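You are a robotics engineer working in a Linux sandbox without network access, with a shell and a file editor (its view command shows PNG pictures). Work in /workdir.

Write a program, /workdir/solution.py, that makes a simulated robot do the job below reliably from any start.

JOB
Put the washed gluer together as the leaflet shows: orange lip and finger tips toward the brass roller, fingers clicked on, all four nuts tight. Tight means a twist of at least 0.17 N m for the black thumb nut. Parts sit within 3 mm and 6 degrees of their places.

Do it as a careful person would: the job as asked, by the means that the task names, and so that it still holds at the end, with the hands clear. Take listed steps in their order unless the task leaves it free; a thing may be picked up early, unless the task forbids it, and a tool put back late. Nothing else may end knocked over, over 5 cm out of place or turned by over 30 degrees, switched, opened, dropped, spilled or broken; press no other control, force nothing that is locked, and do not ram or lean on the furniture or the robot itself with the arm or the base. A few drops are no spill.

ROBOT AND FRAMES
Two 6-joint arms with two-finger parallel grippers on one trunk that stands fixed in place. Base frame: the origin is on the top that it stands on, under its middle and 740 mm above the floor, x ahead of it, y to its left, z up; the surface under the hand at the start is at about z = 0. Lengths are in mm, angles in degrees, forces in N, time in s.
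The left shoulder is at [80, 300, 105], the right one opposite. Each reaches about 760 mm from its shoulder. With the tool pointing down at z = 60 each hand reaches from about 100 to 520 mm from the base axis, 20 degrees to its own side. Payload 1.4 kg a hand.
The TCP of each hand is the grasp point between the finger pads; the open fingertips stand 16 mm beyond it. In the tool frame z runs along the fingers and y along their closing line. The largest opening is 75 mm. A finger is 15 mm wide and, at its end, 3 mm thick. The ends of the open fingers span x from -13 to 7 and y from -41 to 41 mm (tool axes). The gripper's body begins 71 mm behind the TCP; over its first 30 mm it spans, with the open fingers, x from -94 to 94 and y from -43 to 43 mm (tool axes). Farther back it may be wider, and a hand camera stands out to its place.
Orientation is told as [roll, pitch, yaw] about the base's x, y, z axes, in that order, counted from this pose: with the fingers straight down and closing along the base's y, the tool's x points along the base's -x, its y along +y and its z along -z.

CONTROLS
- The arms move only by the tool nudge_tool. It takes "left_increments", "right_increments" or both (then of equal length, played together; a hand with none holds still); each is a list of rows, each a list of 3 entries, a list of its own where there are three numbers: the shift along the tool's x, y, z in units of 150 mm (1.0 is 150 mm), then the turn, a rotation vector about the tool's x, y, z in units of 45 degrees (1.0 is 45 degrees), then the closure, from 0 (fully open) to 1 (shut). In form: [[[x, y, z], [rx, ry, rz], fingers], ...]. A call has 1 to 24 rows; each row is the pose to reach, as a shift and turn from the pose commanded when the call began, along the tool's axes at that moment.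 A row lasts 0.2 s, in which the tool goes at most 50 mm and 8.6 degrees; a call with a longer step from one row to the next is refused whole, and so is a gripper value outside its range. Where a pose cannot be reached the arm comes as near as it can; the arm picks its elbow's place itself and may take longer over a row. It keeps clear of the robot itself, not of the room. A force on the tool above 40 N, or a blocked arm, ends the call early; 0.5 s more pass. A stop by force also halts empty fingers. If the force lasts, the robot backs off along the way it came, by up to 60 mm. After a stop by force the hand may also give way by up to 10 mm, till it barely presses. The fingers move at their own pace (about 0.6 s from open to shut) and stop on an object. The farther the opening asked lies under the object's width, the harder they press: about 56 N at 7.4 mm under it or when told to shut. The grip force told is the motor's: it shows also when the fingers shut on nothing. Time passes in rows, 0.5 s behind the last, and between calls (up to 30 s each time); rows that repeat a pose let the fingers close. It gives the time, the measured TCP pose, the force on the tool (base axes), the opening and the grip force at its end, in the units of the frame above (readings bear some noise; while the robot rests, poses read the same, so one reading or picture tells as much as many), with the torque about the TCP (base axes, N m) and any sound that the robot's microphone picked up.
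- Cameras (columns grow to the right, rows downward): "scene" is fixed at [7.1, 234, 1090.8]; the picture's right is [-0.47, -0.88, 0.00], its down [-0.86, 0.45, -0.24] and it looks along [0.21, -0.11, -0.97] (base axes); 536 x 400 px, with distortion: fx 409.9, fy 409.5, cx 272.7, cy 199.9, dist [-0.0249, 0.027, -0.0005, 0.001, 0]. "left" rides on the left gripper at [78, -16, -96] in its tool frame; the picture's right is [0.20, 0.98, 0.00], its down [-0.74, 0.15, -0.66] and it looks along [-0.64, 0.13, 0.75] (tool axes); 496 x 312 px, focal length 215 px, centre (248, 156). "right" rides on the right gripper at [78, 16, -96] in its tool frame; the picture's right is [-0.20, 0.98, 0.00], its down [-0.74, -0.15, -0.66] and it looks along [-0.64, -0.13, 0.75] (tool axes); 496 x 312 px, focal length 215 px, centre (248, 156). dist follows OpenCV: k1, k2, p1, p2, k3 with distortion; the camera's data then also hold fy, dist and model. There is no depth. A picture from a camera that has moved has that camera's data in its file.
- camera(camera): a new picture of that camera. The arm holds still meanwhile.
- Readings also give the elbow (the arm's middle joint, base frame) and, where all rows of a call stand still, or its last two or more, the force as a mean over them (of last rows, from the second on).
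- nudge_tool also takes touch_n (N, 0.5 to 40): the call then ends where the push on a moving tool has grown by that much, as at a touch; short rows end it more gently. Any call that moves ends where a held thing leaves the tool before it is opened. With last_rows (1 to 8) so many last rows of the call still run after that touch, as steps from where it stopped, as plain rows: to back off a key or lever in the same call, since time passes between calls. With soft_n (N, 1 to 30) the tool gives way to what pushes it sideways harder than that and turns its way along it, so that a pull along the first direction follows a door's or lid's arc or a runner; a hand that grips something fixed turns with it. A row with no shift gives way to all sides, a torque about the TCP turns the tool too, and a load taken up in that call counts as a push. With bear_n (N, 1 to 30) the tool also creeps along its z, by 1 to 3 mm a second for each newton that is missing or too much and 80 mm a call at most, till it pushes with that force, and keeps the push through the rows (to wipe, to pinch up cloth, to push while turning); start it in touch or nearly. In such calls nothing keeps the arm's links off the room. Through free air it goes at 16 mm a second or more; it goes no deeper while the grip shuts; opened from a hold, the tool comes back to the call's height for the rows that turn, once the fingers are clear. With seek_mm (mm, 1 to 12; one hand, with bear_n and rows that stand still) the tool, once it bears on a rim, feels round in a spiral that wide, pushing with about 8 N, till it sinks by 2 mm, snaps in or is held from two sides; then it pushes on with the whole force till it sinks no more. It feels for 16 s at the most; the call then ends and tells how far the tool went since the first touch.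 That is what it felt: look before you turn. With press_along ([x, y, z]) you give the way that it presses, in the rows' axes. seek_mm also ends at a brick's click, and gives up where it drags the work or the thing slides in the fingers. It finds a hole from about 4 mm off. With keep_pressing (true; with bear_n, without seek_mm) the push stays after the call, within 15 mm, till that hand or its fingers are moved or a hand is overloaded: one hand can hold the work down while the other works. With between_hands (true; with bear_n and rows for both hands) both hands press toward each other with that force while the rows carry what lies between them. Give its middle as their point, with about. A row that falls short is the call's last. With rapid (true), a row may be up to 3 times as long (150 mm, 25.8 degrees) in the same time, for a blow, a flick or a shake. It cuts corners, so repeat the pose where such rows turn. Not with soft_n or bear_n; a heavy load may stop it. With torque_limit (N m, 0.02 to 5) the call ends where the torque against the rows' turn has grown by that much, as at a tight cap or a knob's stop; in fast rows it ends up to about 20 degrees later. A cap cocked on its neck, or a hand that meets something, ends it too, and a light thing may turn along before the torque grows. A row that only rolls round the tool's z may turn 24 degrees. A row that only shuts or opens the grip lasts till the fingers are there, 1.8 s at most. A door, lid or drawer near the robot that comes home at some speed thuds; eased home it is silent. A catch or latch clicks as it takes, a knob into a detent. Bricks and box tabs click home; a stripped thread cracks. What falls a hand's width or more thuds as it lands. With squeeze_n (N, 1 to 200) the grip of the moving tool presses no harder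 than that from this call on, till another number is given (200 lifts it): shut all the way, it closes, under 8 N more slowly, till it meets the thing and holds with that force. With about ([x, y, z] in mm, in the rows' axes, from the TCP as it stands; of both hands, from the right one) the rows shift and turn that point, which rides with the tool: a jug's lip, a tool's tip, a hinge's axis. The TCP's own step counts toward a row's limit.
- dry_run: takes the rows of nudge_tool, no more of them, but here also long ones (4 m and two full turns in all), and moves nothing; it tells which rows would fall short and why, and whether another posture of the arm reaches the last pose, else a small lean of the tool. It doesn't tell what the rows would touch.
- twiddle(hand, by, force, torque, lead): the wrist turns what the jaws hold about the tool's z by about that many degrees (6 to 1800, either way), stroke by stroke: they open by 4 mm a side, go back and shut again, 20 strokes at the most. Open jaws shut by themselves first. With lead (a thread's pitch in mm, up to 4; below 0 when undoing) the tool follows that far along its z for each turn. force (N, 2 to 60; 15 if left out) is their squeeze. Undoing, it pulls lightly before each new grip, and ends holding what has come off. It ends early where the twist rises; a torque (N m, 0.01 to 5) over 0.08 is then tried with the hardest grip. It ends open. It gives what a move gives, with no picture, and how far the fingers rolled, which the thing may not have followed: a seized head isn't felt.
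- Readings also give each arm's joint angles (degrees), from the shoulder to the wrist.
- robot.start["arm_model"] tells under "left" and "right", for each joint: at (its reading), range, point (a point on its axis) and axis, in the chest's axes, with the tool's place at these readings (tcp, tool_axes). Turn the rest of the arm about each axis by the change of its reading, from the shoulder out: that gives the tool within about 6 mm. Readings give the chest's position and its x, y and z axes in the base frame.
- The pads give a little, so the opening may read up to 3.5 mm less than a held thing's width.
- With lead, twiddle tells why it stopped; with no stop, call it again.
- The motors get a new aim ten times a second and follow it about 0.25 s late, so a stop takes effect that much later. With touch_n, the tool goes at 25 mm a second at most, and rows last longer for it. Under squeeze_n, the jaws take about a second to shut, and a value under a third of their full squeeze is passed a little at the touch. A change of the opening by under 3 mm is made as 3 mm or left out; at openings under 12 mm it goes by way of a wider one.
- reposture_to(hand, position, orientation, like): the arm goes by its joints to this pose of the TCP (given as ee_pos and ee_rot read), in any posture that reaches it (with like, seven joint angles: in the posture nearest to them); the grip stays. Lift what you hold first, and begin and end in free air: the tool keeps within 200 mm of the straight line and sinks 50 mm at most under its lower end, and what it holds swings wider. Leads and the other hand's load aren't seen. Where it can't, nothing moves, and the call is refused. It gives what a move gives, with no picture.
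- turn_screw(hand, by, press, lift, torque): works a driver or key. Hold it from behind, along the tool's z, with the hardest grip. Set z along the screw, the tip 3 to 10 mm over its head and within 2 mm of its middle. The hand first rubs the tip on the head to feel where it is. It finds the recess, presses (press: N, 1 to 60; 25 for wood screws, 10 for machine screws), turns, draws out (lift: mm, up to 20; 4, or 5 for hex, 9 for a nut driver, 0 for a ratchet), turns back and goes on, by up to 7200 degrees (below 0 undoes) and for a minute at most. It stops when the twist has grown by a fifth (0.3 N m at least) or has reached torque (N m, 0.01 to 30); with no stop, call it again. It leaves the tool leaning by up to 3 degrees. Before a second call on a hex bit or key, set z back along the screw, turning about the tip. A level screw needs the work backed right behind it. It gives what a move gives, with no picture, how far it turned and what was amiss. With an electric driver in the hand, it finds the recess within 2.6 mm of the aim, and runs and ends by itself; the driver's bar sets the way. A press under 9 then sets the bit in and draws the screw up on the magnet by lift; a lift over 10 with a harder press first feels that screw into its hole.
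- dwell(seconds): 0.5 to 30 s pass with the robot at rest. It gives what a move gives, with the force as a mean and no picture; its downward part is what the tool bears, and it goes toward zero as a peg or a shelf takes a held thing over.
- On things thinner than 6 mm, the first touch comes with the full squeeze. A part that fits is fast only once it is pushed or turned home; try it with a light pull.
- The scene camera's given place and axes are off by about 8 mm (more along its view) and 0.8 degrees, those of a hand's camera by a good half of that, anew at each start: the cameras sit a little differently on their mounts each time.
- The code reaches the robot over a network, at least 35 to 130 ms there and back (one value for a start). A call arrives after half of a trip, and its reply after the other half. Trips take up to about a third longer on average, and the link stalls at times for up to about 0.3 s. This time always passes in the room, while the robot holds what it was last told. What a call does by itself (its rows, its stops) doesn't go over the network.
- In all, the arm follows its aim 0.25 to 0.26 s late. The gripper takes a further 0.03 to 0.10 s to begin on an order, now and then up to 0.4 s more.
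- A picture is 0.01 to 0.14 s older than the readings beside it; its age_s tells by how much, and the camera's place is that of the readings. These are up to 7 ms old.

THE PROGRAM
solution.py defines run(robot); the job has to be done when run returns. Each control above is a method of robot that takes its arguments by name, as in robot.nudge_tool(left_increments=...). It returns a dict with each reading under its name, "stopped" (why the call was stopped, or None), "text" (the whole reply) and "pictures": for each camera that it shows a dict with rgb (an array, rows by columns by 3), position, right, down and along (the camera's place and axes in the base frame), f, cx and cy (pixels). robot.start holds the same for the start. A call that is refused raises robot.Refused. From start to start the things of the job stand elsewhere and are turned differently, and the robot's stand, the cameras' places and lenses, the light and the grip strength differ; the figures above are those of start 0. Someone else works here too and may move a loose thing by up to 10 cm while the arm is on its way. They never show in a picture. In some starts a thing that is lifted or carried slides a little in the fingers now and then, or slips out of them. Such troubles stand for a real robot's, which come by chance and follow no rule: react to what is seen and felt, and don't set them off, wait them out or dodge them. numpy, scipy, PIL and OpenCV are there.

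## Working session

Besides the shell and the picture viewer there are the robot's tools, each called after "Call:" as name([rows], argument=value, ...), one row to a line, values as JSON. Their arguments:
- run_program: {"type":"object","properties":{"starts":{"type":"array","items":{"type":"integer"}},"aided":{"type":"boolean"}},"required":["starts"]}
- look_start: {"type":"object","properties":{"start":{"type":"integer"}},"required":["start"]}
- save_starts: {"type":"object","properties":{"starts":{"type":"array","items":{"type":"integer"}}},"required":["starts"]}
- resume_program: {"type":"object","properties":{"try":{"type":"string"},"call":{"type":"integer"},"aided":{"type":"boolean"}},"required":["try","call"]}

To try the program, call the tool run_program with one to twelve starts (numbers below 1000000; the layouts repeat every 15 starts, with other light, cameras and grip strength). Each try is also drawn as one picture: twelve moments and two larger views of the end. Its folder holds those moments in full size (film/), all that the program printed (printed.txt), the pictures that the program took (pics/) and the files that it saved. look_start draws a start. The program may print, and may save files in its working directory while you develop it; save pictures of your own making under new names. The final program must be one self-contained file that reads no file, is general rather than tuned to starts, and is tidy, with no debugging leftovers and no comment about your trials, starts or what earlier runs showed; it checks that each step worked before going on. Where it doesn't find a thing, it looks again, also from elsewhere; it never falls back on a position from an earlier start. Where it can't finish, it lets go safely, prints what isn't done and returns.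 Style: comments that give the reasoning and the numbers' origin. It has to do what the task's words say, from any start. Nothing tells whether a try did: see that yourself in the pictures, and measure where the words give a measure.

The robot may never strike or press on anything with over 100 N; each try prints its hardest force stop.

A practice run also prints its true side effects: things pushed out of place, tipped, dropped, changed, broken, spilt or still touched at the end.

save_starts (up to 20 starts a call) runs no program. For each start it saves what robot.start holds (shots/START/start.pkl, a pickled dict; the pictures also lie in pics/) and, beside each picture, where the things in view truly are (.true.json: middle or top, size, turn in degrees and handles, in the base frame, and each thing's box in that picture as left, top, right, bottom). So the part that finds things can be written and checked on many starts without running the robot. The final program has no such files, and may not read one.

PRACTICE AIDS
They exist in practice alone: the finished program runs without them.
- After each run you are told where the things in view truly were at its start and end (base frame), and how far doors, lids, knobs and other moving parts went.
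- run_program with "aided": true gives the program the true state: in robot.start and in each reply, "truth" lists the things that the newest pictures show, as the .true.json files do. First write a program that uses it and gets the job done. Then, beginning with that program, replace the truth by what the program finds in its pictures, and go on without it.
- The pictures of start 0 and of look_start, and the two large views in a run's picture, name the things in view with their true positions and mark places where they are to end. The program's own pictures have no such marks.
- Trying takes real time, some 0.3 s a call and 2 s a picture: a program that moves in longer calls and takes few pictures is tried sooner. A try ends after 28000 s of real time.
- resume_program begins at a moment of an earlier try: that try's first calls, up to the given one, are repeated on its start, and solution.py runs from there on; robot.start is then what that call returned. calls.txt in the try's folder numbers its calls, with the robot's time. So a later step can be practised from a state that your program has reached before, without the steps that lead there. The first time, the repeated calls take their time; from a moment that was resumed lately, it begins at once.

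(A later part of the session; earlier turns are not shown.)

```bash
cd /workdir && cat src/p7_handling.py
```

```text
# ---------------------------------------------------------------------------------------------
# Picking up and putting in
# ---------------------------------------------------------------------------------------------

# Offsets (mm) to try when a part does not go in; the fits leave about 0.5 mm each way.
SEARCH = [(0, 0), (0, 0), (0, 0.8), (0, -0.8), (0.8, 0), (-0.8, 0), (0, 1.6), (0, -1.6), (0.9, 0.9), (-0.9, -0.9),
          (0.9, -0.9), (-0.9, 0.9), (1.6, 0), (-1.6, 0)]
SEARCH_TIPPED = [(x, 0) for x in (0, 0.8, -0.8, 1.6, -1.6, 0, 2.4, -2.4)]  # tipping has taken care of y
PADS = (1.6, 0, 9)  # the middle of the fingertips' hold, in the tool's axes


class Handler:
    def __init__(self, bench):
        self.bench = bench

    # Measuring

    def see_frame(self, view, extra=()):
        """The frame's pose in the axes of this picture, in which the arm's remaining errors cancel."""
        bench = self.bench

        def fit_from(start, sigma, anchor, expected=None):
            others = [(shape, start @ inv(bench.frame) @ pose) for shape, pose in bench.assembly()] + list(extra)
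            return view.fit(FRAME, start, sigma, anchor, others, (5, 4, 3, 2, 1.5, 1.5), expected)

        # The calibrated arm is still off by a millimetre or two, enough for a single fit to catch on wrong edges.
        fit = max((fit_from(shift(*offset) @ bench.frame, sigmas(1.5, 0.3), view.tool, bench.frame)
                   for offset in grid(2, 2, view.tool[:3, :3].T)),
                  key=lambda each: each.share - 0.01 * gap(view.tool, each.pose @ inv(bench.frame) @ view.tool)[0])
        note('  frame', fit.share, fit.count, untwist(inv(view.tool) @ fit.pose @ inv(bench.frame) @ view.tool) * U)  # dbg
        if fit.share > 0.65 or fit.count < 80:
            return fit.pose
        # It stands loose, so it may have been shifted.
        starts = view.sweep(FRAME, [bench.frame @ turn(yaw=yaw) for yaw in range(-20, 21, 2)], grid(100, 2.5), count=6)
        wide = max((fit_from(start, sigmas((5, 5, 1.5), (0.3, 0.3, 2)), start) for start in starts),
                   key=lambda each: each.share * (each.count > 80))
        note('  WIDE frame', wide.share, wide.count, untwist(inv(bench.frame) @ wide.pose) * U)  # dbg
        if wide.share > max(0.7, fit.share + 0.15):
            if gap(wide.pose, bench.frame)[0] > 4:
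                bench.move_frame(wide.pose)
            return wide.pose
        if fit.share < 0.45:
            raise Trouble("the frame is not where it was")
        return fit.pose

    def see_lying(self, view, part, reach):
        """Refines the pose of a loose part."""
        others = self.bench.obstacles([part])
        rest = min((*part.kind.rests, part.kind.floor), key=lambda z: abs(z - part.pose[2, 3]))
        fit = lying(view, part.kind, [shift(*part.pose[:2, 3], rest) @ turn(yaw=yaw_of(part.pose))], reach, reach, others)
        note('  lying', fit.share, fit.likeness, fit.count, untwist(inv(part.pose) @ fit.pose) * U)  # dbg
        if fit.likeness < 0.5:
            self.bench.lose(part, part.pose)
            raise Trouble("it is not where it was")
        part.pose = fit.pose

    def see_held(self, view, part):
        """Finds a held part's place in the hand. Flat pads leave it free to slide in x and z and to swing about y."""
        expected = view.tool @ part.grasped
        sight = view.tool @ shift(*PADS) @ turn(pitch=-35)  # its z is the camera's line of sight
        # Blur changes a small part's size by 1 to 3 %, so its distance is trusted to the grasp, not to the picture.
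        fit = view.fit(part.shape, view.tool @ part.in_hand, sigmas((1, 0.3, 0.2), (0.5, 1, 0.5)), sight, expected=expected)
        for swing, slide in ((15, 9), (50, 24)):
            angles = grid(swing, min(4, np.degrees(2 / part.shape.radius)), [[1]])[:, 0]
            swung = [view.tool @ about(PADS, turn(pitch=angle)) @ inv(view.tool) @ expected for angle in angles]
            starts = view.sweep(part.shape, swung, grid(slide, 1.0, view.tool[:3, [0, 2]].T), count=5)
            slid = max((view.fit(part.shape, start, sigmas((3, 0.3, 1.5), (0.7, 4, 0.7)), sight, expected=expected)
                        for start in starts), key=lambda each: each.share)
            note('  held', 'SLID' if slid.share > max(0.6, fit.share + 0.1) else '', '%.0f/%.0f' % (100 * fit.share, 100 * slid.share), untwist(inv(sight) @ (slid if slid.share > max(0.6, fit.share + 0.1) else fit).pose @ inv(expected) @ sight) * U)  # dbg
            if slid.share > max(0.6, fit.share + 0.1):
                fit, part.grasped = slid, inv(view.tool) @ slid.pose
            if fit.share > 0.6:  # the right place gives 0.7 or more
                break
        part.in_hand = inv(view.tool) @ fit.pose
        return fit.share > 0.5

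    def see_seat(self, view, part, seat):
        """The pose of a part's seat in the axes of this picture."""
        held = [(part.shape, view.tool @ part.in_hand if part.pose is None else part.pose)]
        frame = self.see_frame(view, held)
        if part.kind is FINGER:  # the peg bar has 0.8 mm of play, which the pegs share
            bar = frame @ PEG_BAR.seats[0]
            others = held + [(FRAME, frame)] + self.bench.assembly(but=PEG_BAR)
            fit = view.fit(PEG_BAR.shape, bar, sigmas((0.5, 0.8, 0.4), (0.2, 0.5, 0.2)), others=others)
            note('  pegs', fit.share, fit.count, untwist(inv(bar) @ fit.pose) * U)  # dbg
            frame = fit.pose @ inv(PEG_BAR.seats[0])
        return frame @ seat

    def see_fitted(self, view, part):
        """A part's seat in the axes of this picture, and how high over it the part stands (None if it is not there)."""
        target = self.see_seat(view, part, part.seat)
        others = [(FRAME, target @ inv(part.seat))] + self.bench.assembly(but=part.kind)
        fits = [view.fit(part.shape, raised(target, z), sigmas((0.5, 0.5, 2), 0.7), others=others) for z in range(0, 25, 3)]
        fit = max(fits, key=lambda each: each.share - 0.005 * abs(each.pose[2, 3] - target[2, 3]))
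        note('  fitted', fit.share, fit.count, fit.pose[2, 3] - target[2, 3])  # dbg
        return target, fit.pose[2, 3] - target[2, 3] if fit.share > 0.55 else None

    def see_loose(self, view, part, reach):
        """Refines the pose of a part that is to be picked up, be it from the table or from the frame."""
        if part.seat is None:
            return self.see_lying(view, part, reach)
        target, height = self.see_fitted(view, part)
        if height is None:
            self.bench.lose(part, part.pose)
            raise Trouble("it is not in the frame")
        part.pose = raised(target, height)

    def height_seen(self, arm, part, limit):
        """How high a part stands over its seat (infinite if it is not there). Over `limit`, more views are asked."""
        least = np.inf
        for yaw in (None, 0, 60, -60):
            view = arm.picture() if yaw is None else self.bench.look_at(arm, part.pose[:3, 3], 190, yaws=(yaw,))
            height = None if view is None else self.see_fitted(view, part)[1]
            least = least if height is None else min(least, height)
            if least < limit:
                break
        return least

    # Picking up

    def pick(self, part, grip):
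        bench, arm, kind = self.bench, grip.arm, part.kind
        hover, gap_width = access(part)
        bench.make_room(arm)
        bench.travel(arm, arm.needs(raised(part.pose @ grip.tool, hover)))
        arm.set_grip(kind.width + gap_width)
        self.see_loose(arm.picture(), part, 7)
        arm.go(raised(part.pose @ grip.tool, 6))
        self.see_loose(arm.picture(), part, 3)
        arm.straight(part.pose @ grip.tool, step=3)
        note('  at grasp', arm.lag)  # dbg
        arm.set_grip(0)
        note('  closed', arm.opening, arm.lag, DEV['reply'][arm.side + '_finger_force'])  # dbg
        if not kind.width - 4 < arm.opening < kind.width + 3:
            raise Trouble("the fingers did not get hold of it")
        # The pads centre the part and square it up.
        slack = untwist(inv(arm.pose) @ part.pose @ grip.tool)
        part.in_hand = part.grasped = twist(slack * [1, 0, 1, 0, 1, 0]) @ inv(grip.tool)
        if part.seat is None:
            part.taken_from = part.pose
        arm.held, arm.stop, part.pose, part.seat = part, "", None, None
        arm.weight, arm.load_point = kind.weight, moved(part.in_hand, part.shape.centre)
        arm.go(raised(arm.pose_at(arm.goal), hover), tolerance=1.2)
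        note('  lifted', arm.weight, arm.opening)  # dbg
        self.look_at_held(arm)

    def look_at_held(self, arm):
        view = arm.picture()
        if not self.see_held(view, arm.held):
            raise Trouble("it does not sit in the fingers as it should")
        return view

    # Putting down

    def let_go(self, arm, pose, rise):
        part = arm.held
        arm.relax(0.0)
        arm.set_grip(part.kind.width + RELEASE_GAP)
        arm.held, part.pose, arm.load_point = None, pose, np.zeros(3)
        note('  released', arm.lag)  # dbg
        arm.rise(rise)

    def put_down(self, arm, pose):
        part = arm.held
        self.bench.travel(arm, arm.needs(raised(pose, HOVER) @ inv(part.in_hand)))
        self.see_held(arm.picture(), part)
        arm.go(raised(pose, 8) @ inv(part.in_hand))
        arm.straight(raised(pose, -3) @ inv(part.in_hand), step=3)
        note('  down', arm.lag)  # dbg
        self.let_go(arm, shift(*(arm.pose @ part.in_hand)[:2, 3], pose[2, 3]) @ turn(yaw=yaw_of(pose)), HOVER)

    # Putting in

    def line_up(self, arm, seat, offset):
        """Brings the held part to an offset from its seat, and gives the seat's pose as this arm sees it."""
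        part, target = arm.held, self.bench.frame @ seat
        for _ in range(3):
            arm.go(target @ offset @ inv(part.in_hand), tolerance=1.2)
            view = self.look_at_held(arm)
            target = self.see_seat(view, part, seat)
            distance, angle = gap(target @ offset, view.tool @ part.in_hand)
            note('  line up', untwist(inv(target @ offset) @ view.tool @ part.in_hand) * U)  # dbg
            if distance < 3 and angle < 1.5:
                break
        return target

    def height_over(self, arm, target):
        return (inv(target) @ arm.pose @ arm.held.in_hand)[2, 3]

    def tipped_way(self, arm, seat):
        """Offsets from the seat that get a part between walls which leave under 1 mm of play and have no lead-in.

        Tipped, its low side goes in while the other is 10 mm higher. Slid against the low side's wall, it has all
        its play at the other side, which then comes down.
        """
        part, kind, obstacles = arm.held, arm.held.kind, self.bench.obstacles()
        steps = [(-4, kind.entry + 10, 1), (-4, kind.ledge - 0.5, 1), (3.5, kind.ledge - 0.5, 1),
                 (2.5, kind.ledge - 6, 0), (0, kind.ledge - 6, 0)]  # toward the low side, height, share of the tip
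        ways = []
        for end in SIGNS:
            for side in SIGNS if kind.tip[1] else (0,):
                way = [shift(kind.aside + side * toward, end * toward, z) @ turn(*share * np.multiply(kind.tip, (-end, side)))
                       for toward, z, share in steps]
                tools = [self.bench.frame @ seat @ offset @ inv(part.in_hand) for offset in way]
                joints = [arm.joints_for(tool, arm.goal) for tool in tools]
                if all(q is not None for q in joints):
                    room = min(clearance(hand_bodies(tool, arm.opening), obstacles, 4.0) for tool in tools)
                    ways.append((min(arm.spare(q) for q in joints) + 3 * room, way))
                    note('  way', end, side, room, min(arm.spare(q) for q in joints))  # dbg
        if not ways:
            raise Trouble("it is out of reach")
        return max(ways, key=lambda each: each[0])[1]

    def tip_in(self, arm, target, way):
        """Follows a tipped way; gives up where the low side has caught, since pressing would swing it in the fingers."""
        log = []  # dbg
        for offset in way[1:]:
            arm.straight(target @ offset @ inv(arm.held.in_hand), step=2.5)
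            if self.height_over(arm, target) > arm.held.kind.ledge + 2:
                arm.shake()
            log.append('%.1f,%.1f,%.1f,%.1f,%.1f,%.1f' % tuple(untwist(inv(target) @ arm.pose @ arm.held.in_hand) * U))  # dbg
            if self.height_over(arm, target) > arm.held.kind.ledge + 2:
                note('  end first CAUGHT', *log)  # dbg
                return False
        note('  end first', *log)  # dbg
        return True

    def sink(self, arm, target):
        """Lowers the held part onto its seat with a few newtons, shaking it where it is held up."""
        stalls, height = 0, self.height_over(arm, target)
        log = []  # dbg
        while stalls < 3 and height > 1.0:
            # The arm yields 2 mm to a newton, so 9 mm of lead press with 4.5 N at most.
            goal = max(height - 9, -3)
            arm.straight(raised(target, goal) @ inv(arm.held.in_hand), step=3, push=1.5 * stalls, shake=stalls > 0)
            before, height = height, self.height_over(arm, target)
            stalls = 0 if height < before - 5 else stalls + 1
            log.append('%.1f,%.1f,%.1f' % tuple(untwist(inv(target) @ arm.pose @ arm.held.in_hand)[:3]))  # dbg
        note('  sink', *log)  # dbg
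        return height

    def feel_along(self, arm, target, height):
        """Slides a part that stands on its peg to and fro along the line of sight, where its place is least sure."""
        along = arm.pose[:3, 0] * [1, 1, 0]
        log = []  # dbg
        for reach in (4, -5, 6, 0):
            arm.straight(shift(*along / norm(along) * reach) @ raised(target, height) @ inv(arm.held.in_hand), step=1, push=1.5)
            log.append('%.1f,%.1f,%.1f' % tuple(untwist(inv(target) @ arm.pose @ arm.held.in_hand)[:3]))  # dbg
            if self.height_over(arm, target) < height - 2:
                break
        note('  feel', *log)  # dbg
        return self.sink(arm, target)

    def click_on(self, arm, most):
        """Presses a finger onto its peg, harder and harder till it snaps."""
        force = 4.0
        while force < most and not arm.snapped:
            force += 3
            arm.follow([arm.goal] * 2, push=force)
        note('  push', force, arm.snapped)  # dbg
        for force in np.arange(force, 0, -4):
            arm.follow([arm.goal], push=force)

    def press_home(self, arm, part):
        """Clicks a finger that stands loose on its peg, with the fingertips on its top to either side of the hole."""
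        arm.set_grip(6)
        top = raised(self.see_seat(arm.picture(), part, part.seat), 13.7)[:3, 3]
        tool = arm.pose_at(arm.goal)
        corner = min(moved(tool, [(-3.8, 0, 16), (7, 0, 16)]), key=lambda point: point[2])
        tool = shift(*top - corner) @ tool
        arm.go(raised(tool, 7), tolerance=0.6)
        arm.straight(raised(tool, -1), step=2)
        self.click_on(arm, 34)  # short of the 40 N at which the robot stops itself
        arm.relax(0.0)
        arm.rise(part.kind.entry + 14)

    def approach(self, arm, seat):
        """Carries the held part to just above its guides."""
        bench, part = self.bench, arm.held
        offset = shift(seat[0, 0] * part.kind.aside, 0, part.kind.entry + 14)

        def goal():
            return arm.needs(bench.frame @ seat @ offset @ inv(part.in_hand))

        # Before it goes down among the posts, a look shows whether it has slid or the frame has been shifted.
        column = bench.column(arm, goal())
        above = next((q for q in column if lowest(bench.bodies(arm, arm.pose_at(q))) > STUD_TOP + 10), column[-1])
        if above is not column[0]:
            bench.travel(arm, above)
            view = self.look_at_held(arm)
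            self.see_frame(view, [(part.shape, view.tool @ part.in_hand)])
        bench.travel(arm, goal())
        self.line_up(arm, seat, offset)

    def insert(self, arm, seat):
        """Lowers the held part into its guides till it is felt to be down, or heard to click."""
        part, kind = arm.held, arm.held.kind
        self.approach(arm, seat)
        for dx, dy in SEARCH_TIPPED if kind.ledge else SEARCH:
            way = self.tipped_way(arm, seat) if kind.ledge else [shift(z=kind.entry + 4.5)]
            target = shift(dx, dy) @ self.line_up(arm, seat, way[0])
            arm.go(target @ way[0] @ inv(part.in_hand), tolerance=0.8 if kind.ledge else 0.5)
            if kind.ledge and not self.tip_in(arm, target, way):
                continue
            height = self.sink(arm, target)
            if kind is FINGER and height > 3.5 and not arm.snapped:
                height = self.feel_along(arm, target, height)
            if kind is FINGER and height < 4:
                self.click_on(arm, 25)  # harder, and it slides in the fingertips
            if height < kind.proud + 2 or kind is FINGER and arm.snapped:  # caught on a rim, it is 3.6 mm high or more
                return
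            arm.straight(raised(target, kind.entry + 4) @ inv(part.in_hand), step=4)
        raise Trouble("it does not go in")

    def put_in(self, arm, seat):
        part, kind = arm.held, arm.held.kind
        arm.snapped = False
        try:
            self.insert(arm, seat)
        except Trouble:
            if not (kind is FINGER and arm.snapped):  # lifted after its click, a finger would take the peg bar along
                raise
        part.seat = seat
        self.let_go(arm, raised(self.bench.frame @ seat, kind.proud), kind.entry + 14)
        if kind is FINGER:
            for _ in range(2):
                with suppress(Trouble):
                    if not arm.snapped:
                        self.press_home(arm, part)
            part.fitted = arm.snapped
        else:
            part.fitted = self.height_seen(arm, part, kind.proud + 3) < kind.proud + 3
        self.see_fitted(arm.picture(), part) if kind is FINGER else None  # dbg
        if not part.fitted:
            raise Trouble("it does not sit in its place")

    def empty_hand(self, arm, places):
        """After trouble: finds out whether the hand still holds its part, and if so puts it down at one of the places."""
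        part = arm.held
        if part:
            arm.relax(part.kind.weight)
            if "left the tool" in arm.stop or abs(arm.opening - part.kind.width) > 4:
                self.bench.lose(part, arm.pose @ part.in_hand)
                arm.held, arm.load_point = None, np.zeros(3)
        arm.stop = ""
        if arm.held:
            place = next(places, None)
            if place is None:
                raise Trouble("there is no place to put it down")
            self.put_down(arm, place)
        elif arm.grip == 0:
            arm.relax(0.0)
            arm.set_grip(arm.opening + RELEASE_GAP)

    def set_down_here(self, arm):
        """The last resort: lowers the held part till something bears it, and lets go."""
        for _ in range(40):
            arm.straight(raised(arm.pose_at(arm.goal), -6), step=3)
            if arm.lag[2] > 6:
                break
        self.let_go(arm, arm.pose @ arm.held.in_hand, HOVER)
```

```bash
cd /workdir && cat src/p6_plans.py src/p8_nuts.py src/p9_job.py src/dev.py
```

```text
# ---------------------------------------------------------------------------------------------
# Choosing grips
# ---------------------------------------------------------------------------------------------

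PICK_GAP, RELEASE_GAP, STROKE_GAP = 12.0, 6.0, 9.0  # by how much the fingers stand wider than the part
HOVER = 45.0  # the fingertips then clear the tallest loose part
NUT_HOVER = 22.0  # and then a nut that stands at the top of its thread


def access(part):
    """From how high a part is approached, and with how much wider fingers: there is less room in the frame."""
    return (HOVER, PICK_GAP) if part.seat is None else (part.kind.entry + 14, RELEASE_GAP)


class Grip:
    """A way of holding a part: the arm, and the tool's pose in the part's axes."""

    def __init__(self, arm, kind, tips, yaw, lean):
        self.arm, self.kind, self.tips, self.lean, self.key = arm, kind, tips, lean, (arm.side, tips, yaw, lean)
        # A fingertip is 10.8 mm wide, with its middle at (1.6, 0, 16) in the tool's axes.
        corner = 5.4 * abs(np.sin(np.radians(lean)))
        self.tool = shift(*tips) @ tool_pose((0, 0, corner), yaw + 90 * (kind.across == "x"), lean) @ shift(-1.6, 0, -16)

    def cost(self, pose, rise, gap_width, obstacles):
        """How awkward it is to hold the part at this pose and to lift it by `rise`; infinite if it cannot be done."""
        tool = pose @ self.tool
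        low = self.arm.joints_for(tool, spare=2.5)
        high = None if low is None else self.arm.joints_for(raised(tool, rise), low, spare=2.5)
        if high is None:
            return np.inf
        opening = min(OPEN, self.kind.width + gap_width)
        room = min(clearance(hand_bodies(raised(tool, height), opening), obstacles, 6.0)
                   for height in np.linspace(0, rise, 4))
        if room < 0.5:
            return np.inf
        spare = min(self.arm.spare(low), self.arm.spare(high))
        far = norm(tool[:2, 3] - self.arm.foot[:2])  # a stretched arm is softer, a folded one meets its own foot
        off_centre = (2 * norm(self.tips[:2]) / self.kind.shape.radius) ** 2
        return (self.lean / 25) ** 2 + 4 / spare + 1 / room + (far / 450) ** 4 + (150 / far) ** 4 + off_centre


class Plan:
    """One move of a part: the grip, and where the part is put down (`seated` if that is in the gluer)."""

    def __init__(self, cost, part, grip, target, seated):
        self.cost, self.part, self.grip, self.target, self.seated = cost, part, grip, target, seated


class Planner:
    def __init__(self, bench):
        self.bench = bench

    def grips(self, kind):
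        yaws = range(0, 360, 180 if kind.period else 45)
        return [Grip(arm, kind, tips, yaw, lean) for arm in self.bench.arms for tips in kind.tips
                for yaw in yaws for lean in range(-42, 43, 7)]

    def next_move(self, kind, seat):
        """The best way to get one of the loose parts of a kind to its seat, or else toward it."""
        bench, grips = self.bench, self.grips(kind)
        seats = [bench.frame @ seat @ each for each in kind.turns()]
        loose = [part for part in bench.parts if part.kind is kind and not part.fitted]
        astray = [part for part in loose if part.seat is not None]  # what stands in the frame has to be dealt with first
        obstacles = bench.obstacles(astray)
        endings = {}
        for grip in grips:
            cost, k = min((grip.cost(pose, kind.entry + 14, RELEASE_GAP, obstacles), k) for k, pose in enumerate(seats))
            if cost < np.inf:
                endings[grip] = cost, seats[k]
        starts = [(grip.cost(part.pose, *access(part), bench.obstacles([part])), part, grip)
                  for part in astray or loose for grip in grips if grip.key not in part.refused]
        starts = sorted((start for start in starts if start[0] < np.inf), key=lambda start: start[0])
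        plans = [Plan(cost + endings[grip][0], part, grip, endings[grip][1], True)
                 for cost, part, grip in starts if grip in endings]
        # From a hand that leans far, the camera sees the seat too flatly: a stop on the way is better.
        upright = [plan for plan in plans if abs(plan.grip.lean) <= 21]
        if upright:
            return min(upright, key=lambda plan: plan.cost)
        final_grips = sorted(endings, key=lambda grip: endings[grip][0])
        plans += self.relays(starts, [grip for grip in final_grips if abs(grip.lean) <= 21 or not plans][:3])
        if not plans:
            raise Trouble("there is no way to take it there")
        return min(plans, key=lambda plan: (plan.seated, plan.cost))

    def relays(self, starts, final_grips):
        """Moves to spots on the table from which one of the final grips can take the part on."""
        plans = []
        for cost, part, grip in starts[:6] if final_grips else ():
            obstacles = self.bench.obstacles([part])
            for pose in self.free_poses(part, (grip.arm, final_grips[0].arm)):
                total = cost + grip.cost(pose, HOVER, RELEASE_GAP, obstacles)
                if total < np.inf:
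                    total += min(each.cost(pose, HOVER, PICK_GAP, obstacles) for each in final_grips)
                if total < np.inf:
                    plans.append(Plan(total, part, grip, pose, False))
                if len(plans) > 11:
                    return plans
        return plans

    def free_poses(self, part, arms):
        """Poses of the part on bare table, the handiest for these arms first."""
        bench, top = self.bench, self.bench.bare
        gone = top.footprint([(each.shape, each.first_pose) for each in bench.parts], 12)
        free = (cv2.medianBlur(top.bare.astype(np.uint8), 5) | gone) > top.footprint(bench.obstacles([part]))
        poses = []
        for yaw in range(0, 360, 20):
            under, round_it = (top.cover(free, top.stencil(part.shape, yaw, grow)) for grow in (10, 30))
            for row, column in np.argwhere(under[::10, ::10] > 0.999) * 10:
                point = top.CORNER + top.CELL * np.array([row, column])
                far = [norm(point - arm.foot[:2]) for arm in arms]
                if point[0] > 130 and min(far) > 180:
                    pose = shift(*point, part.kind.floor) @ turn(yaw=yaw)
                    poses.append((max(far) - 300 * round_it[row, column], pose))
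        return [pose for _, pose in sorted(poses, key=lambda item: item[0])[:250]]

    def resting_places(self, arm):
        """Where this arm can put down what it holds: best where it came from."""
        part, obstacles = arm.held, self.bench.obstacles()
        for pose in ([] if part.taken_from is None else [part.taken_from]) + self.free_poses(part, [arm]):
            tool = pose @ inv(part.in_hand)
            if (all(arm.joints_for(raised(tool, height)) is not None for height in (-3, HOVER))
                    and clearance(hand_bodies(tool, part.kind.width + RELEASE_GAP), obstacles) > 0):
                yield pose

    def strokes(self, nut):
        """The grip that turns a nut on its stud the farthest at a time, and its yaws, clockwise in steps of 10 degrees."""
        obstacles, centre, ways = self.bench.obstacles([nut]), (self.bench.frame @ nut.seat)[:3, 3], []
        for arm in self.bench.arms:
            for lean in range(-21, 22, 7):
                grip, yaws = Grip(arm, NUT, (0, 0, 3.5), 0, lean), []
                for yaw in arm.bearing_of(centre) + np.arange(170, -171, -10):
                    tool = shift(*centre) @ turn(yaw=yaw) @ grip.tool
                    free = (all(arm.joints_for(raised(tool, height), spare=3) is not None for height in (0, NUT_HOVER))
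                            and clearance(hand_bodies(tool, NUT.width + STROKE_GAP), obstacles) > 2)
                    yaws = yaws[-17:] + [yaw] if free else []
                    ways.append((len(yaws) - abs(lean) / 7 - 6 * (grip.key in nut.refused), grip, yaws))
        _, grip, yaws = max(ways, key=lambda way: way[0])
        if len(yaws) < 4:
            raise Trouble("it is out of reach")
        return grip, yaws
# ---------------------------------------------------------------------------------------------
# Tightening a thumb nut
# ---------------------------------------------------------------------------------------------

PITCH = 1.0
# Twists (N m) beyond the arm's own friction, whose reading scatters by 0.05. The job asks for 0.17.
SNUG, TIGHT = 0.15, 0.3


class NutTurner:
    """Turns a nut clockwise on its stud, stroke by stroke. The hand may lean, so the whole arm takes part."""

    def __init__(self, handler, nut, grip, yaws):
        self.handler, self.bench, self.nut, self.grip, self.arm = handler, handler.bench, nut, grip, grip.arm
        self.first, self.last, self.yaw = yaws[0], yaws[-1], yaws[0]
        self.centre, self.height = (self.bench.frame @ nut.seat)[:3, 3], NUT.proud
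        self.idle = 0.0  # what the arm reads as twist with empty fingers

    def tool(self, yaw, height):
        return shift(*self.centre) @ shift(z=height) @ turn(yaw=yaw) @ self.grip.tool

    def swing(self, yaw, push=0.0):
        """Swings the hand about the stud, and gives the twist that it then meets."""
        path = [self.arm.goal]
        for each in np.linspace(self.yaw, yaw, int(abs(yaw - self.yaw) / 7.5) + 2)[1:]:
            path.append(self.arm.needs(self.tool(each, self.height), path[-1]))
        self.arm.follow(path[1:], push)
        self.yaw = yaw
        return self.arm.torque - self.idle

    def take_up(self):
        """Brings the open fingers round the nut."""
        arm = self.arm
        self.bench.make_room(arm)
        self.bench.travel(arm, arm.needs(self.tool(self.first, NUT_HOVER)))
        arm.set_grip(NUT.width + STROKE_GAP)
        arm.go(self.tool(self.first, NUT_HOVER))
        target, height = self.handler.see_fitted(arm.picture(), self.nut)
        self.centre = target[:3, 3]
        if height is None:
            if self.handler.height_seen(arm, self.nut, 25) > 25:
                self.bench.lose(self.nut, self.nut.pose)
            raise Trouble("it is not seen on its stud")
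        self.height = np.clip(height, 0, NUT.proud)
        arm.go(self.tool(self.first, self.height))
        self.idle = np.median([self.swing(yaw) for yaw in np.linspace(self.first, self.last, 6)[1:]])
        note('  idle', self.idle, self.first - self.last)  # dbg

    def stroke(self, squeeze, step, enough):
        """Turns the nut in steps till `enough` says so of the twists met, and lets go. Gives these twists."""
        arm, twists = self.arm, []
        self.swing(self.first)
        lag = arm.lag  # dbg
        if norm(arm.lag) > 1.5:  # while the fingers hold the nut, the commanded pose creeps by a millimetre or so
            arm.correct_aim()
        note('  back', lag, arm.lag, arm.q - arm.goal)  # dbg
        arm.set_grip(0, squeeze)
        if abs(arm.opening - NUT.width) > 4:
            raise Trouble("the fingers did not get hold of it")
        while self.yaw > self.last and not enough(np.array(twists)):
            yaw = max(self.last, self.yaw - step)
            self.height = max(0.0, self.height - PITCH * (self.yaw - yaw) / 360)
            twists.append(self.swing(yaw, push=1.5))  # the push makes the thread start
        note('  stroke', squeeze, '%.1f' % self.height, *['%.0f' % (100 * t) for t in twists])  # dbg
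        arm.follow([arm.q])  # unwinds the arm, which would spring round when the fingers open
        arm.set_grip(NUT.width + STROKE_GAP)
        return np.array(twists)

    def tighten(self):
        def snug(twists):
            return (twists > SNUG).any()

        def tight(twists):
            return (twists > TIGHT).sum() > 1

        self.take_up()
        self.arm.aim_known = False
        # The thread may take a turn to start, and the height is seen to within 2 mm.
        for _ in range(int((self.height + 4) / PITCH * 360 / (self.first - self.last)) + 2):
            # A squeeze of 40 N slips at about 0.4 N m, so it cannot overdo it. But pads that slip far work their way
            # off the nut, so the steps get short near the end.
            if snug(self.stroke(40, 60 if self.height > 1.5 else 20, snug)):
                if tight(self.stroke(200, 4, lambda twists: tight(twists) or len(twists) > 8 and not snug(twists))):
                    self.arm.rise(NUT_HOVER)
                    if self.handler.height_seen(self.arm, self.nut, 2.5) > 2.5:
                        raise Trouble("it binds before it is down")
                    self.nut.tight, self.nut.pose = True, self.bench.frame @ self.nut.seat
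                    return
        raise Trouble("it does not come tight")
# ---------------------------------------------------------------------------------------------
# The job
# ---------------------------------------------------------------------------------------------

# The leaflet's order. Each part drops in from above and is in the way of those before it.
ORDER = PAN, BRONZE_BEARING, BRASS_ROLLER, WIPER, PEG_BAR, FINGER, NYLON_BEARING, BLACK_ROLLER, CAP, NUT, PLATE
MOVES = 12  # for one seat, counting stops on the way and tries that fail


class Job:
    def __init__(self, robot):
        self.bench = Bench(robot)
        self.planner, self.handler = Planner(self.bench), Handler(self.bench)
        self.troubles = Trouble, robot.Refused
        self.arm = self.bench.arms[0]  # the one that worked last

    def part_in(self, seat):
        return next((part for part in self.bench.parts if part.fitted and gap(part.seat, seat)[0] < 1), None)

    def find_again(self, kind, seat):
        """Looks for missing parts: one that got away over its seat may have dropped into it."""
        bench = self.bench
        point = bench.last_seen.get(kind, bench.frame[:3, 3])
        if kind in bench.last_seen and norm((point - (bench.frame @ seat)[:3, 3])[:2]) < 20:
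            part = Part(kind, bench.frame @ seat)
            part.seat, part.taken_from = seat, None
            height = self.handler.height_seen(self.arm, part, kind.proud + 3)
            if height < 25:
                part.fitted = height < kind.proud + 3 and kind is not FINGER  # a finger still needs its click
                bench.parts.append(part)
        if bench.missing(kind):
            bench.look_round(kind, point)

    def move(self, kind, seat):
        """Takes a part of this kind to the seat, or to a spot from which it can get there."""
        if self.bench.missing(kind):
            self.find_again(kind, seat)
        try:
            plan = self.planner.next_move(kind, seat)
        except Trouble:
            for part in self.bench.parts:
                part.refused.clear()  # a grip that failed once is better than none
            raise
        note('==', kind.name, plan.grip.key, plan.seated, untwist(plan.target) * U)  # dbg
        self.arm, seat = plan.grip.arm, inv(self.bench.frame) @ plan.target
        plan.part.refused.add(plan.grip.key)  # till it has worked
        self.handler.pick(plan.part, plan.grip)
        if plan.seated:
            self.handler.put_in(self.arm, seat)
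        else:
            self.handler.put_down(self.arm, plan.target)
        plan.part.refused.clear()

    def empty_hands(self):
        for arm in self.bench.arms:
            places = self.planner.resting_places(arm)
            for _ in range(4):
                try:
                    self.handler.empty_hand(arm, places)
                    break
                except self.troubles as trouble:
                    note('TROUBLE in recovery', trouble)  # dbg
                    continue
            else:
                raise Trouble("a hand cannot put down what it holds")

    def check_frame(self):
        view = self.bench.look_at(self.arm, moved(self.bench.frame, (0, 0, 40)), 260)
        if view is not None:
            self.handler.see_frame(view)

    def fill(self, kind, seat):
        """Works on one seat till its part is in, and tight if it is a nut."""
        reason = "it took too many moves"
        troubles = 0
        for _ in range(MOVES):
            part = self.part_in(seat)
            try:
                if troubles > 1:  # perhaps the frame has been shifted
                    troubles = 0
                    self.check_frame()
                if part is None:
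                    self.move(kind, seat)
                elif kind is NUT and not part.tight:
                    grip, yaws = self.planner.strokes(part)
                    note('== turn nut', grip.key, True)  # dbg
                    self.arm = grip.arm
                    part.refused.add(grip.key)  # another try gets another grip
                    NutTurner(self.handler, part, grip, yaws).tighten()
                else:
                    return
            except self.troubles as trouble:
                note('TROUBLE', trouble)  # dbg
                reason, troubles = str(trouble), troubles + 1
                self.empty_hands()
        raise Trouble(f"{kind.name}: {reason}")

    def withdraw(self):
        for arm in self.bench.arms:
            try:
                if arm.held:
                    self.handler.set_down_here(arm)
                self.bench.park(arm)
            except self.troubles:
                with suppress(*self.troubles):
                    arm.rise(60)


def run(robot):
    job = Job(robot)
    DEV['world'] = lambda: dict(frame=job.bench.frame, parts=[(p.kind.name, p.pose, p.in_hand, p.seat is not None) for p in job.bench.parts], leaflet=[p for _, p in job.bench.leaflet])  # dbg
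    steps = [(kind, seat) for kind in ORDER for seat in kind.seats]
    try:
        job.bench.begin()
        while steps:
            checkpoint(job, len(steps))  # dbg
            job.fill(*steps[0])
            steps.pop(0)
        print("The gluer is put together.")
    except job.troubles as trouble:
        # Later parts would shut out the one that is missing, so the work ends here.
        print(f"Stopped ({trouble}). Not done:", ", ".join(kind.name for kind, _ in steps))
    job.withdraw()
import os, pickle, time, sys
np.set_printoptions(precision=2, suppress=True, linewidth=200)
cv2.setNumThreads(1)
U = np.array([1, 1, 1, 57.2958, 57.2958, 57.2958])
DEV = dict(n=0, robot=None, calls=0, t0=time.time(), live=False, truth=None, clock=0)
def note(*a):
    if not DEV['live']: return
    s = ' '.join(f'{x:.2f}' if isinstance(x, (float, np.floating)) else str(x) for x in a)
    with open('notes.txt', 'a') as f: f.write(f"[{DEV['calls']} p{DEV['n']-1}] {s}\n")
def keep(arm, view):
    if not DEV['live']: return
    os.makedirs('views', exist_ok=True)
    d = dict(side=arm.side, q=view.q, opening=view.opening, tool=view.tool, mount=arm.mount, errors=arm.errors, truth=DEV['truth'], pic={k: v for k, v in DEV['pic'].items() if k != 'rgb'},
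             png=cv2.imencode('.png', view.rgb)[1], world=DEV['world']() if 'world' in DEV else None)
    pickle.dump(d, open(f"views/{DEV['n']:03d}.pkl", 'wb')); DEV['n'] += 1
class Spy:
    def __init__(s, r): s.r = r; s.start = r.start; s.Refused = r.Refused; DEV['live'] = True
    def __getattr__(s, name):
        def call(**k):
            DEV['calls'] += 1
            r = getattr(s.r, name)(**k)
            with open('replies.txt', 'a') as f: f.write(f"#{DEV['calls']} {name} {r.get('text', '') if name != 'camera' else ''}\n")
            if name == 'camera': DEV['truth'] = r.get('truth'); DEV['pic'] = r['pictures'][k['camera']]
            else:
                DEV['clock'] = r.get('clock', DEV['clock']); DEV['reply'] = r
                for l in r['text'].split('\n'):
                    if any(w in l for w in ('sound', 'heard', 'click', 'thud', 'crack', 'microphone')) and 'snap' not in l: note('SOUND', l)
            return r
        return call
def guarded(f):
    def run(robot):
        import traceback
        try: f(Spy(robot))
        except Exception: note('CRASH', traceback.format_exc()); print('CRASH', traceback.format_exc().splitlines()[-1])
        note('cpu', time.process_time(), 'real', time.time() - DEV['t0'], 'clock', DEV['clock'])
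    return run
def checkpoint(job, left):
    if not DEV['live']: return
    b = job.bench; os.makedirs('state', exist_ok=True)
    d = dict(calls=DEV['calls'], n=DEV['n'], left=left, frame=b.frame, leaflet=[p for _, p in b.leaflet], cradles=[p for s, p in b.fixtures if s is CRADLE],
             last_seen={k.name: p for k, p in b.last_seen.items()},
             parts=[dict({k: v for k, v in vars(p).items() if k not in ('kind', 'shape')}, kind=p.kind.name) for p in b.parts],
             arms=[{k: v for k, v in vars(a).items() if k != 'robot'} for a in b.arms])
    pickle.dump(d, open(f'state/{left:02d}.pkl', 'wb'))
    if not os.path.exists('state/bare.pkl'): pickle.dump(dict(bare=b.bare.bare, seen=b.bare.seen), open('state/bare.pkl', 'wb'))
    note('step', left, 'clock', DEV['clock'])
run = guarded(run)
def restore(job, folder, left):
    b = job.bench; d = pickle.load(open(f'{folder}/state/{left:02d}.pkl', 'rb')); K = {k.name: k for k in KINDS}
    b.frame = d['frame']; b.leaflet = [(LEAFLET, p) for p in d['leaflet']]; b.fixtures += [(CRADLE, p) for p in d['cradles']]
    b.last_seen = {K[n]: p for n, p in d['last_seen'].items()}; b.parts = []
    for e in d['parts']:
        p = Part(K[e['kind']], e['pose']); vars(p).update({k: v for k, v in e.items() if k != 'kind'}); b.parts.append(p)
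    for a, e in zip(b.arms, d['arms']): vars(a).update(e)
    b.bare = Overhead.__new__(Overhead); vars(b.bare).update(pickle.load(open(f'{folder}/state/bare.pkl', 'rb')))
    DEV['calls'], DEV['n'] = d['calls'], d['n']
    return d
```

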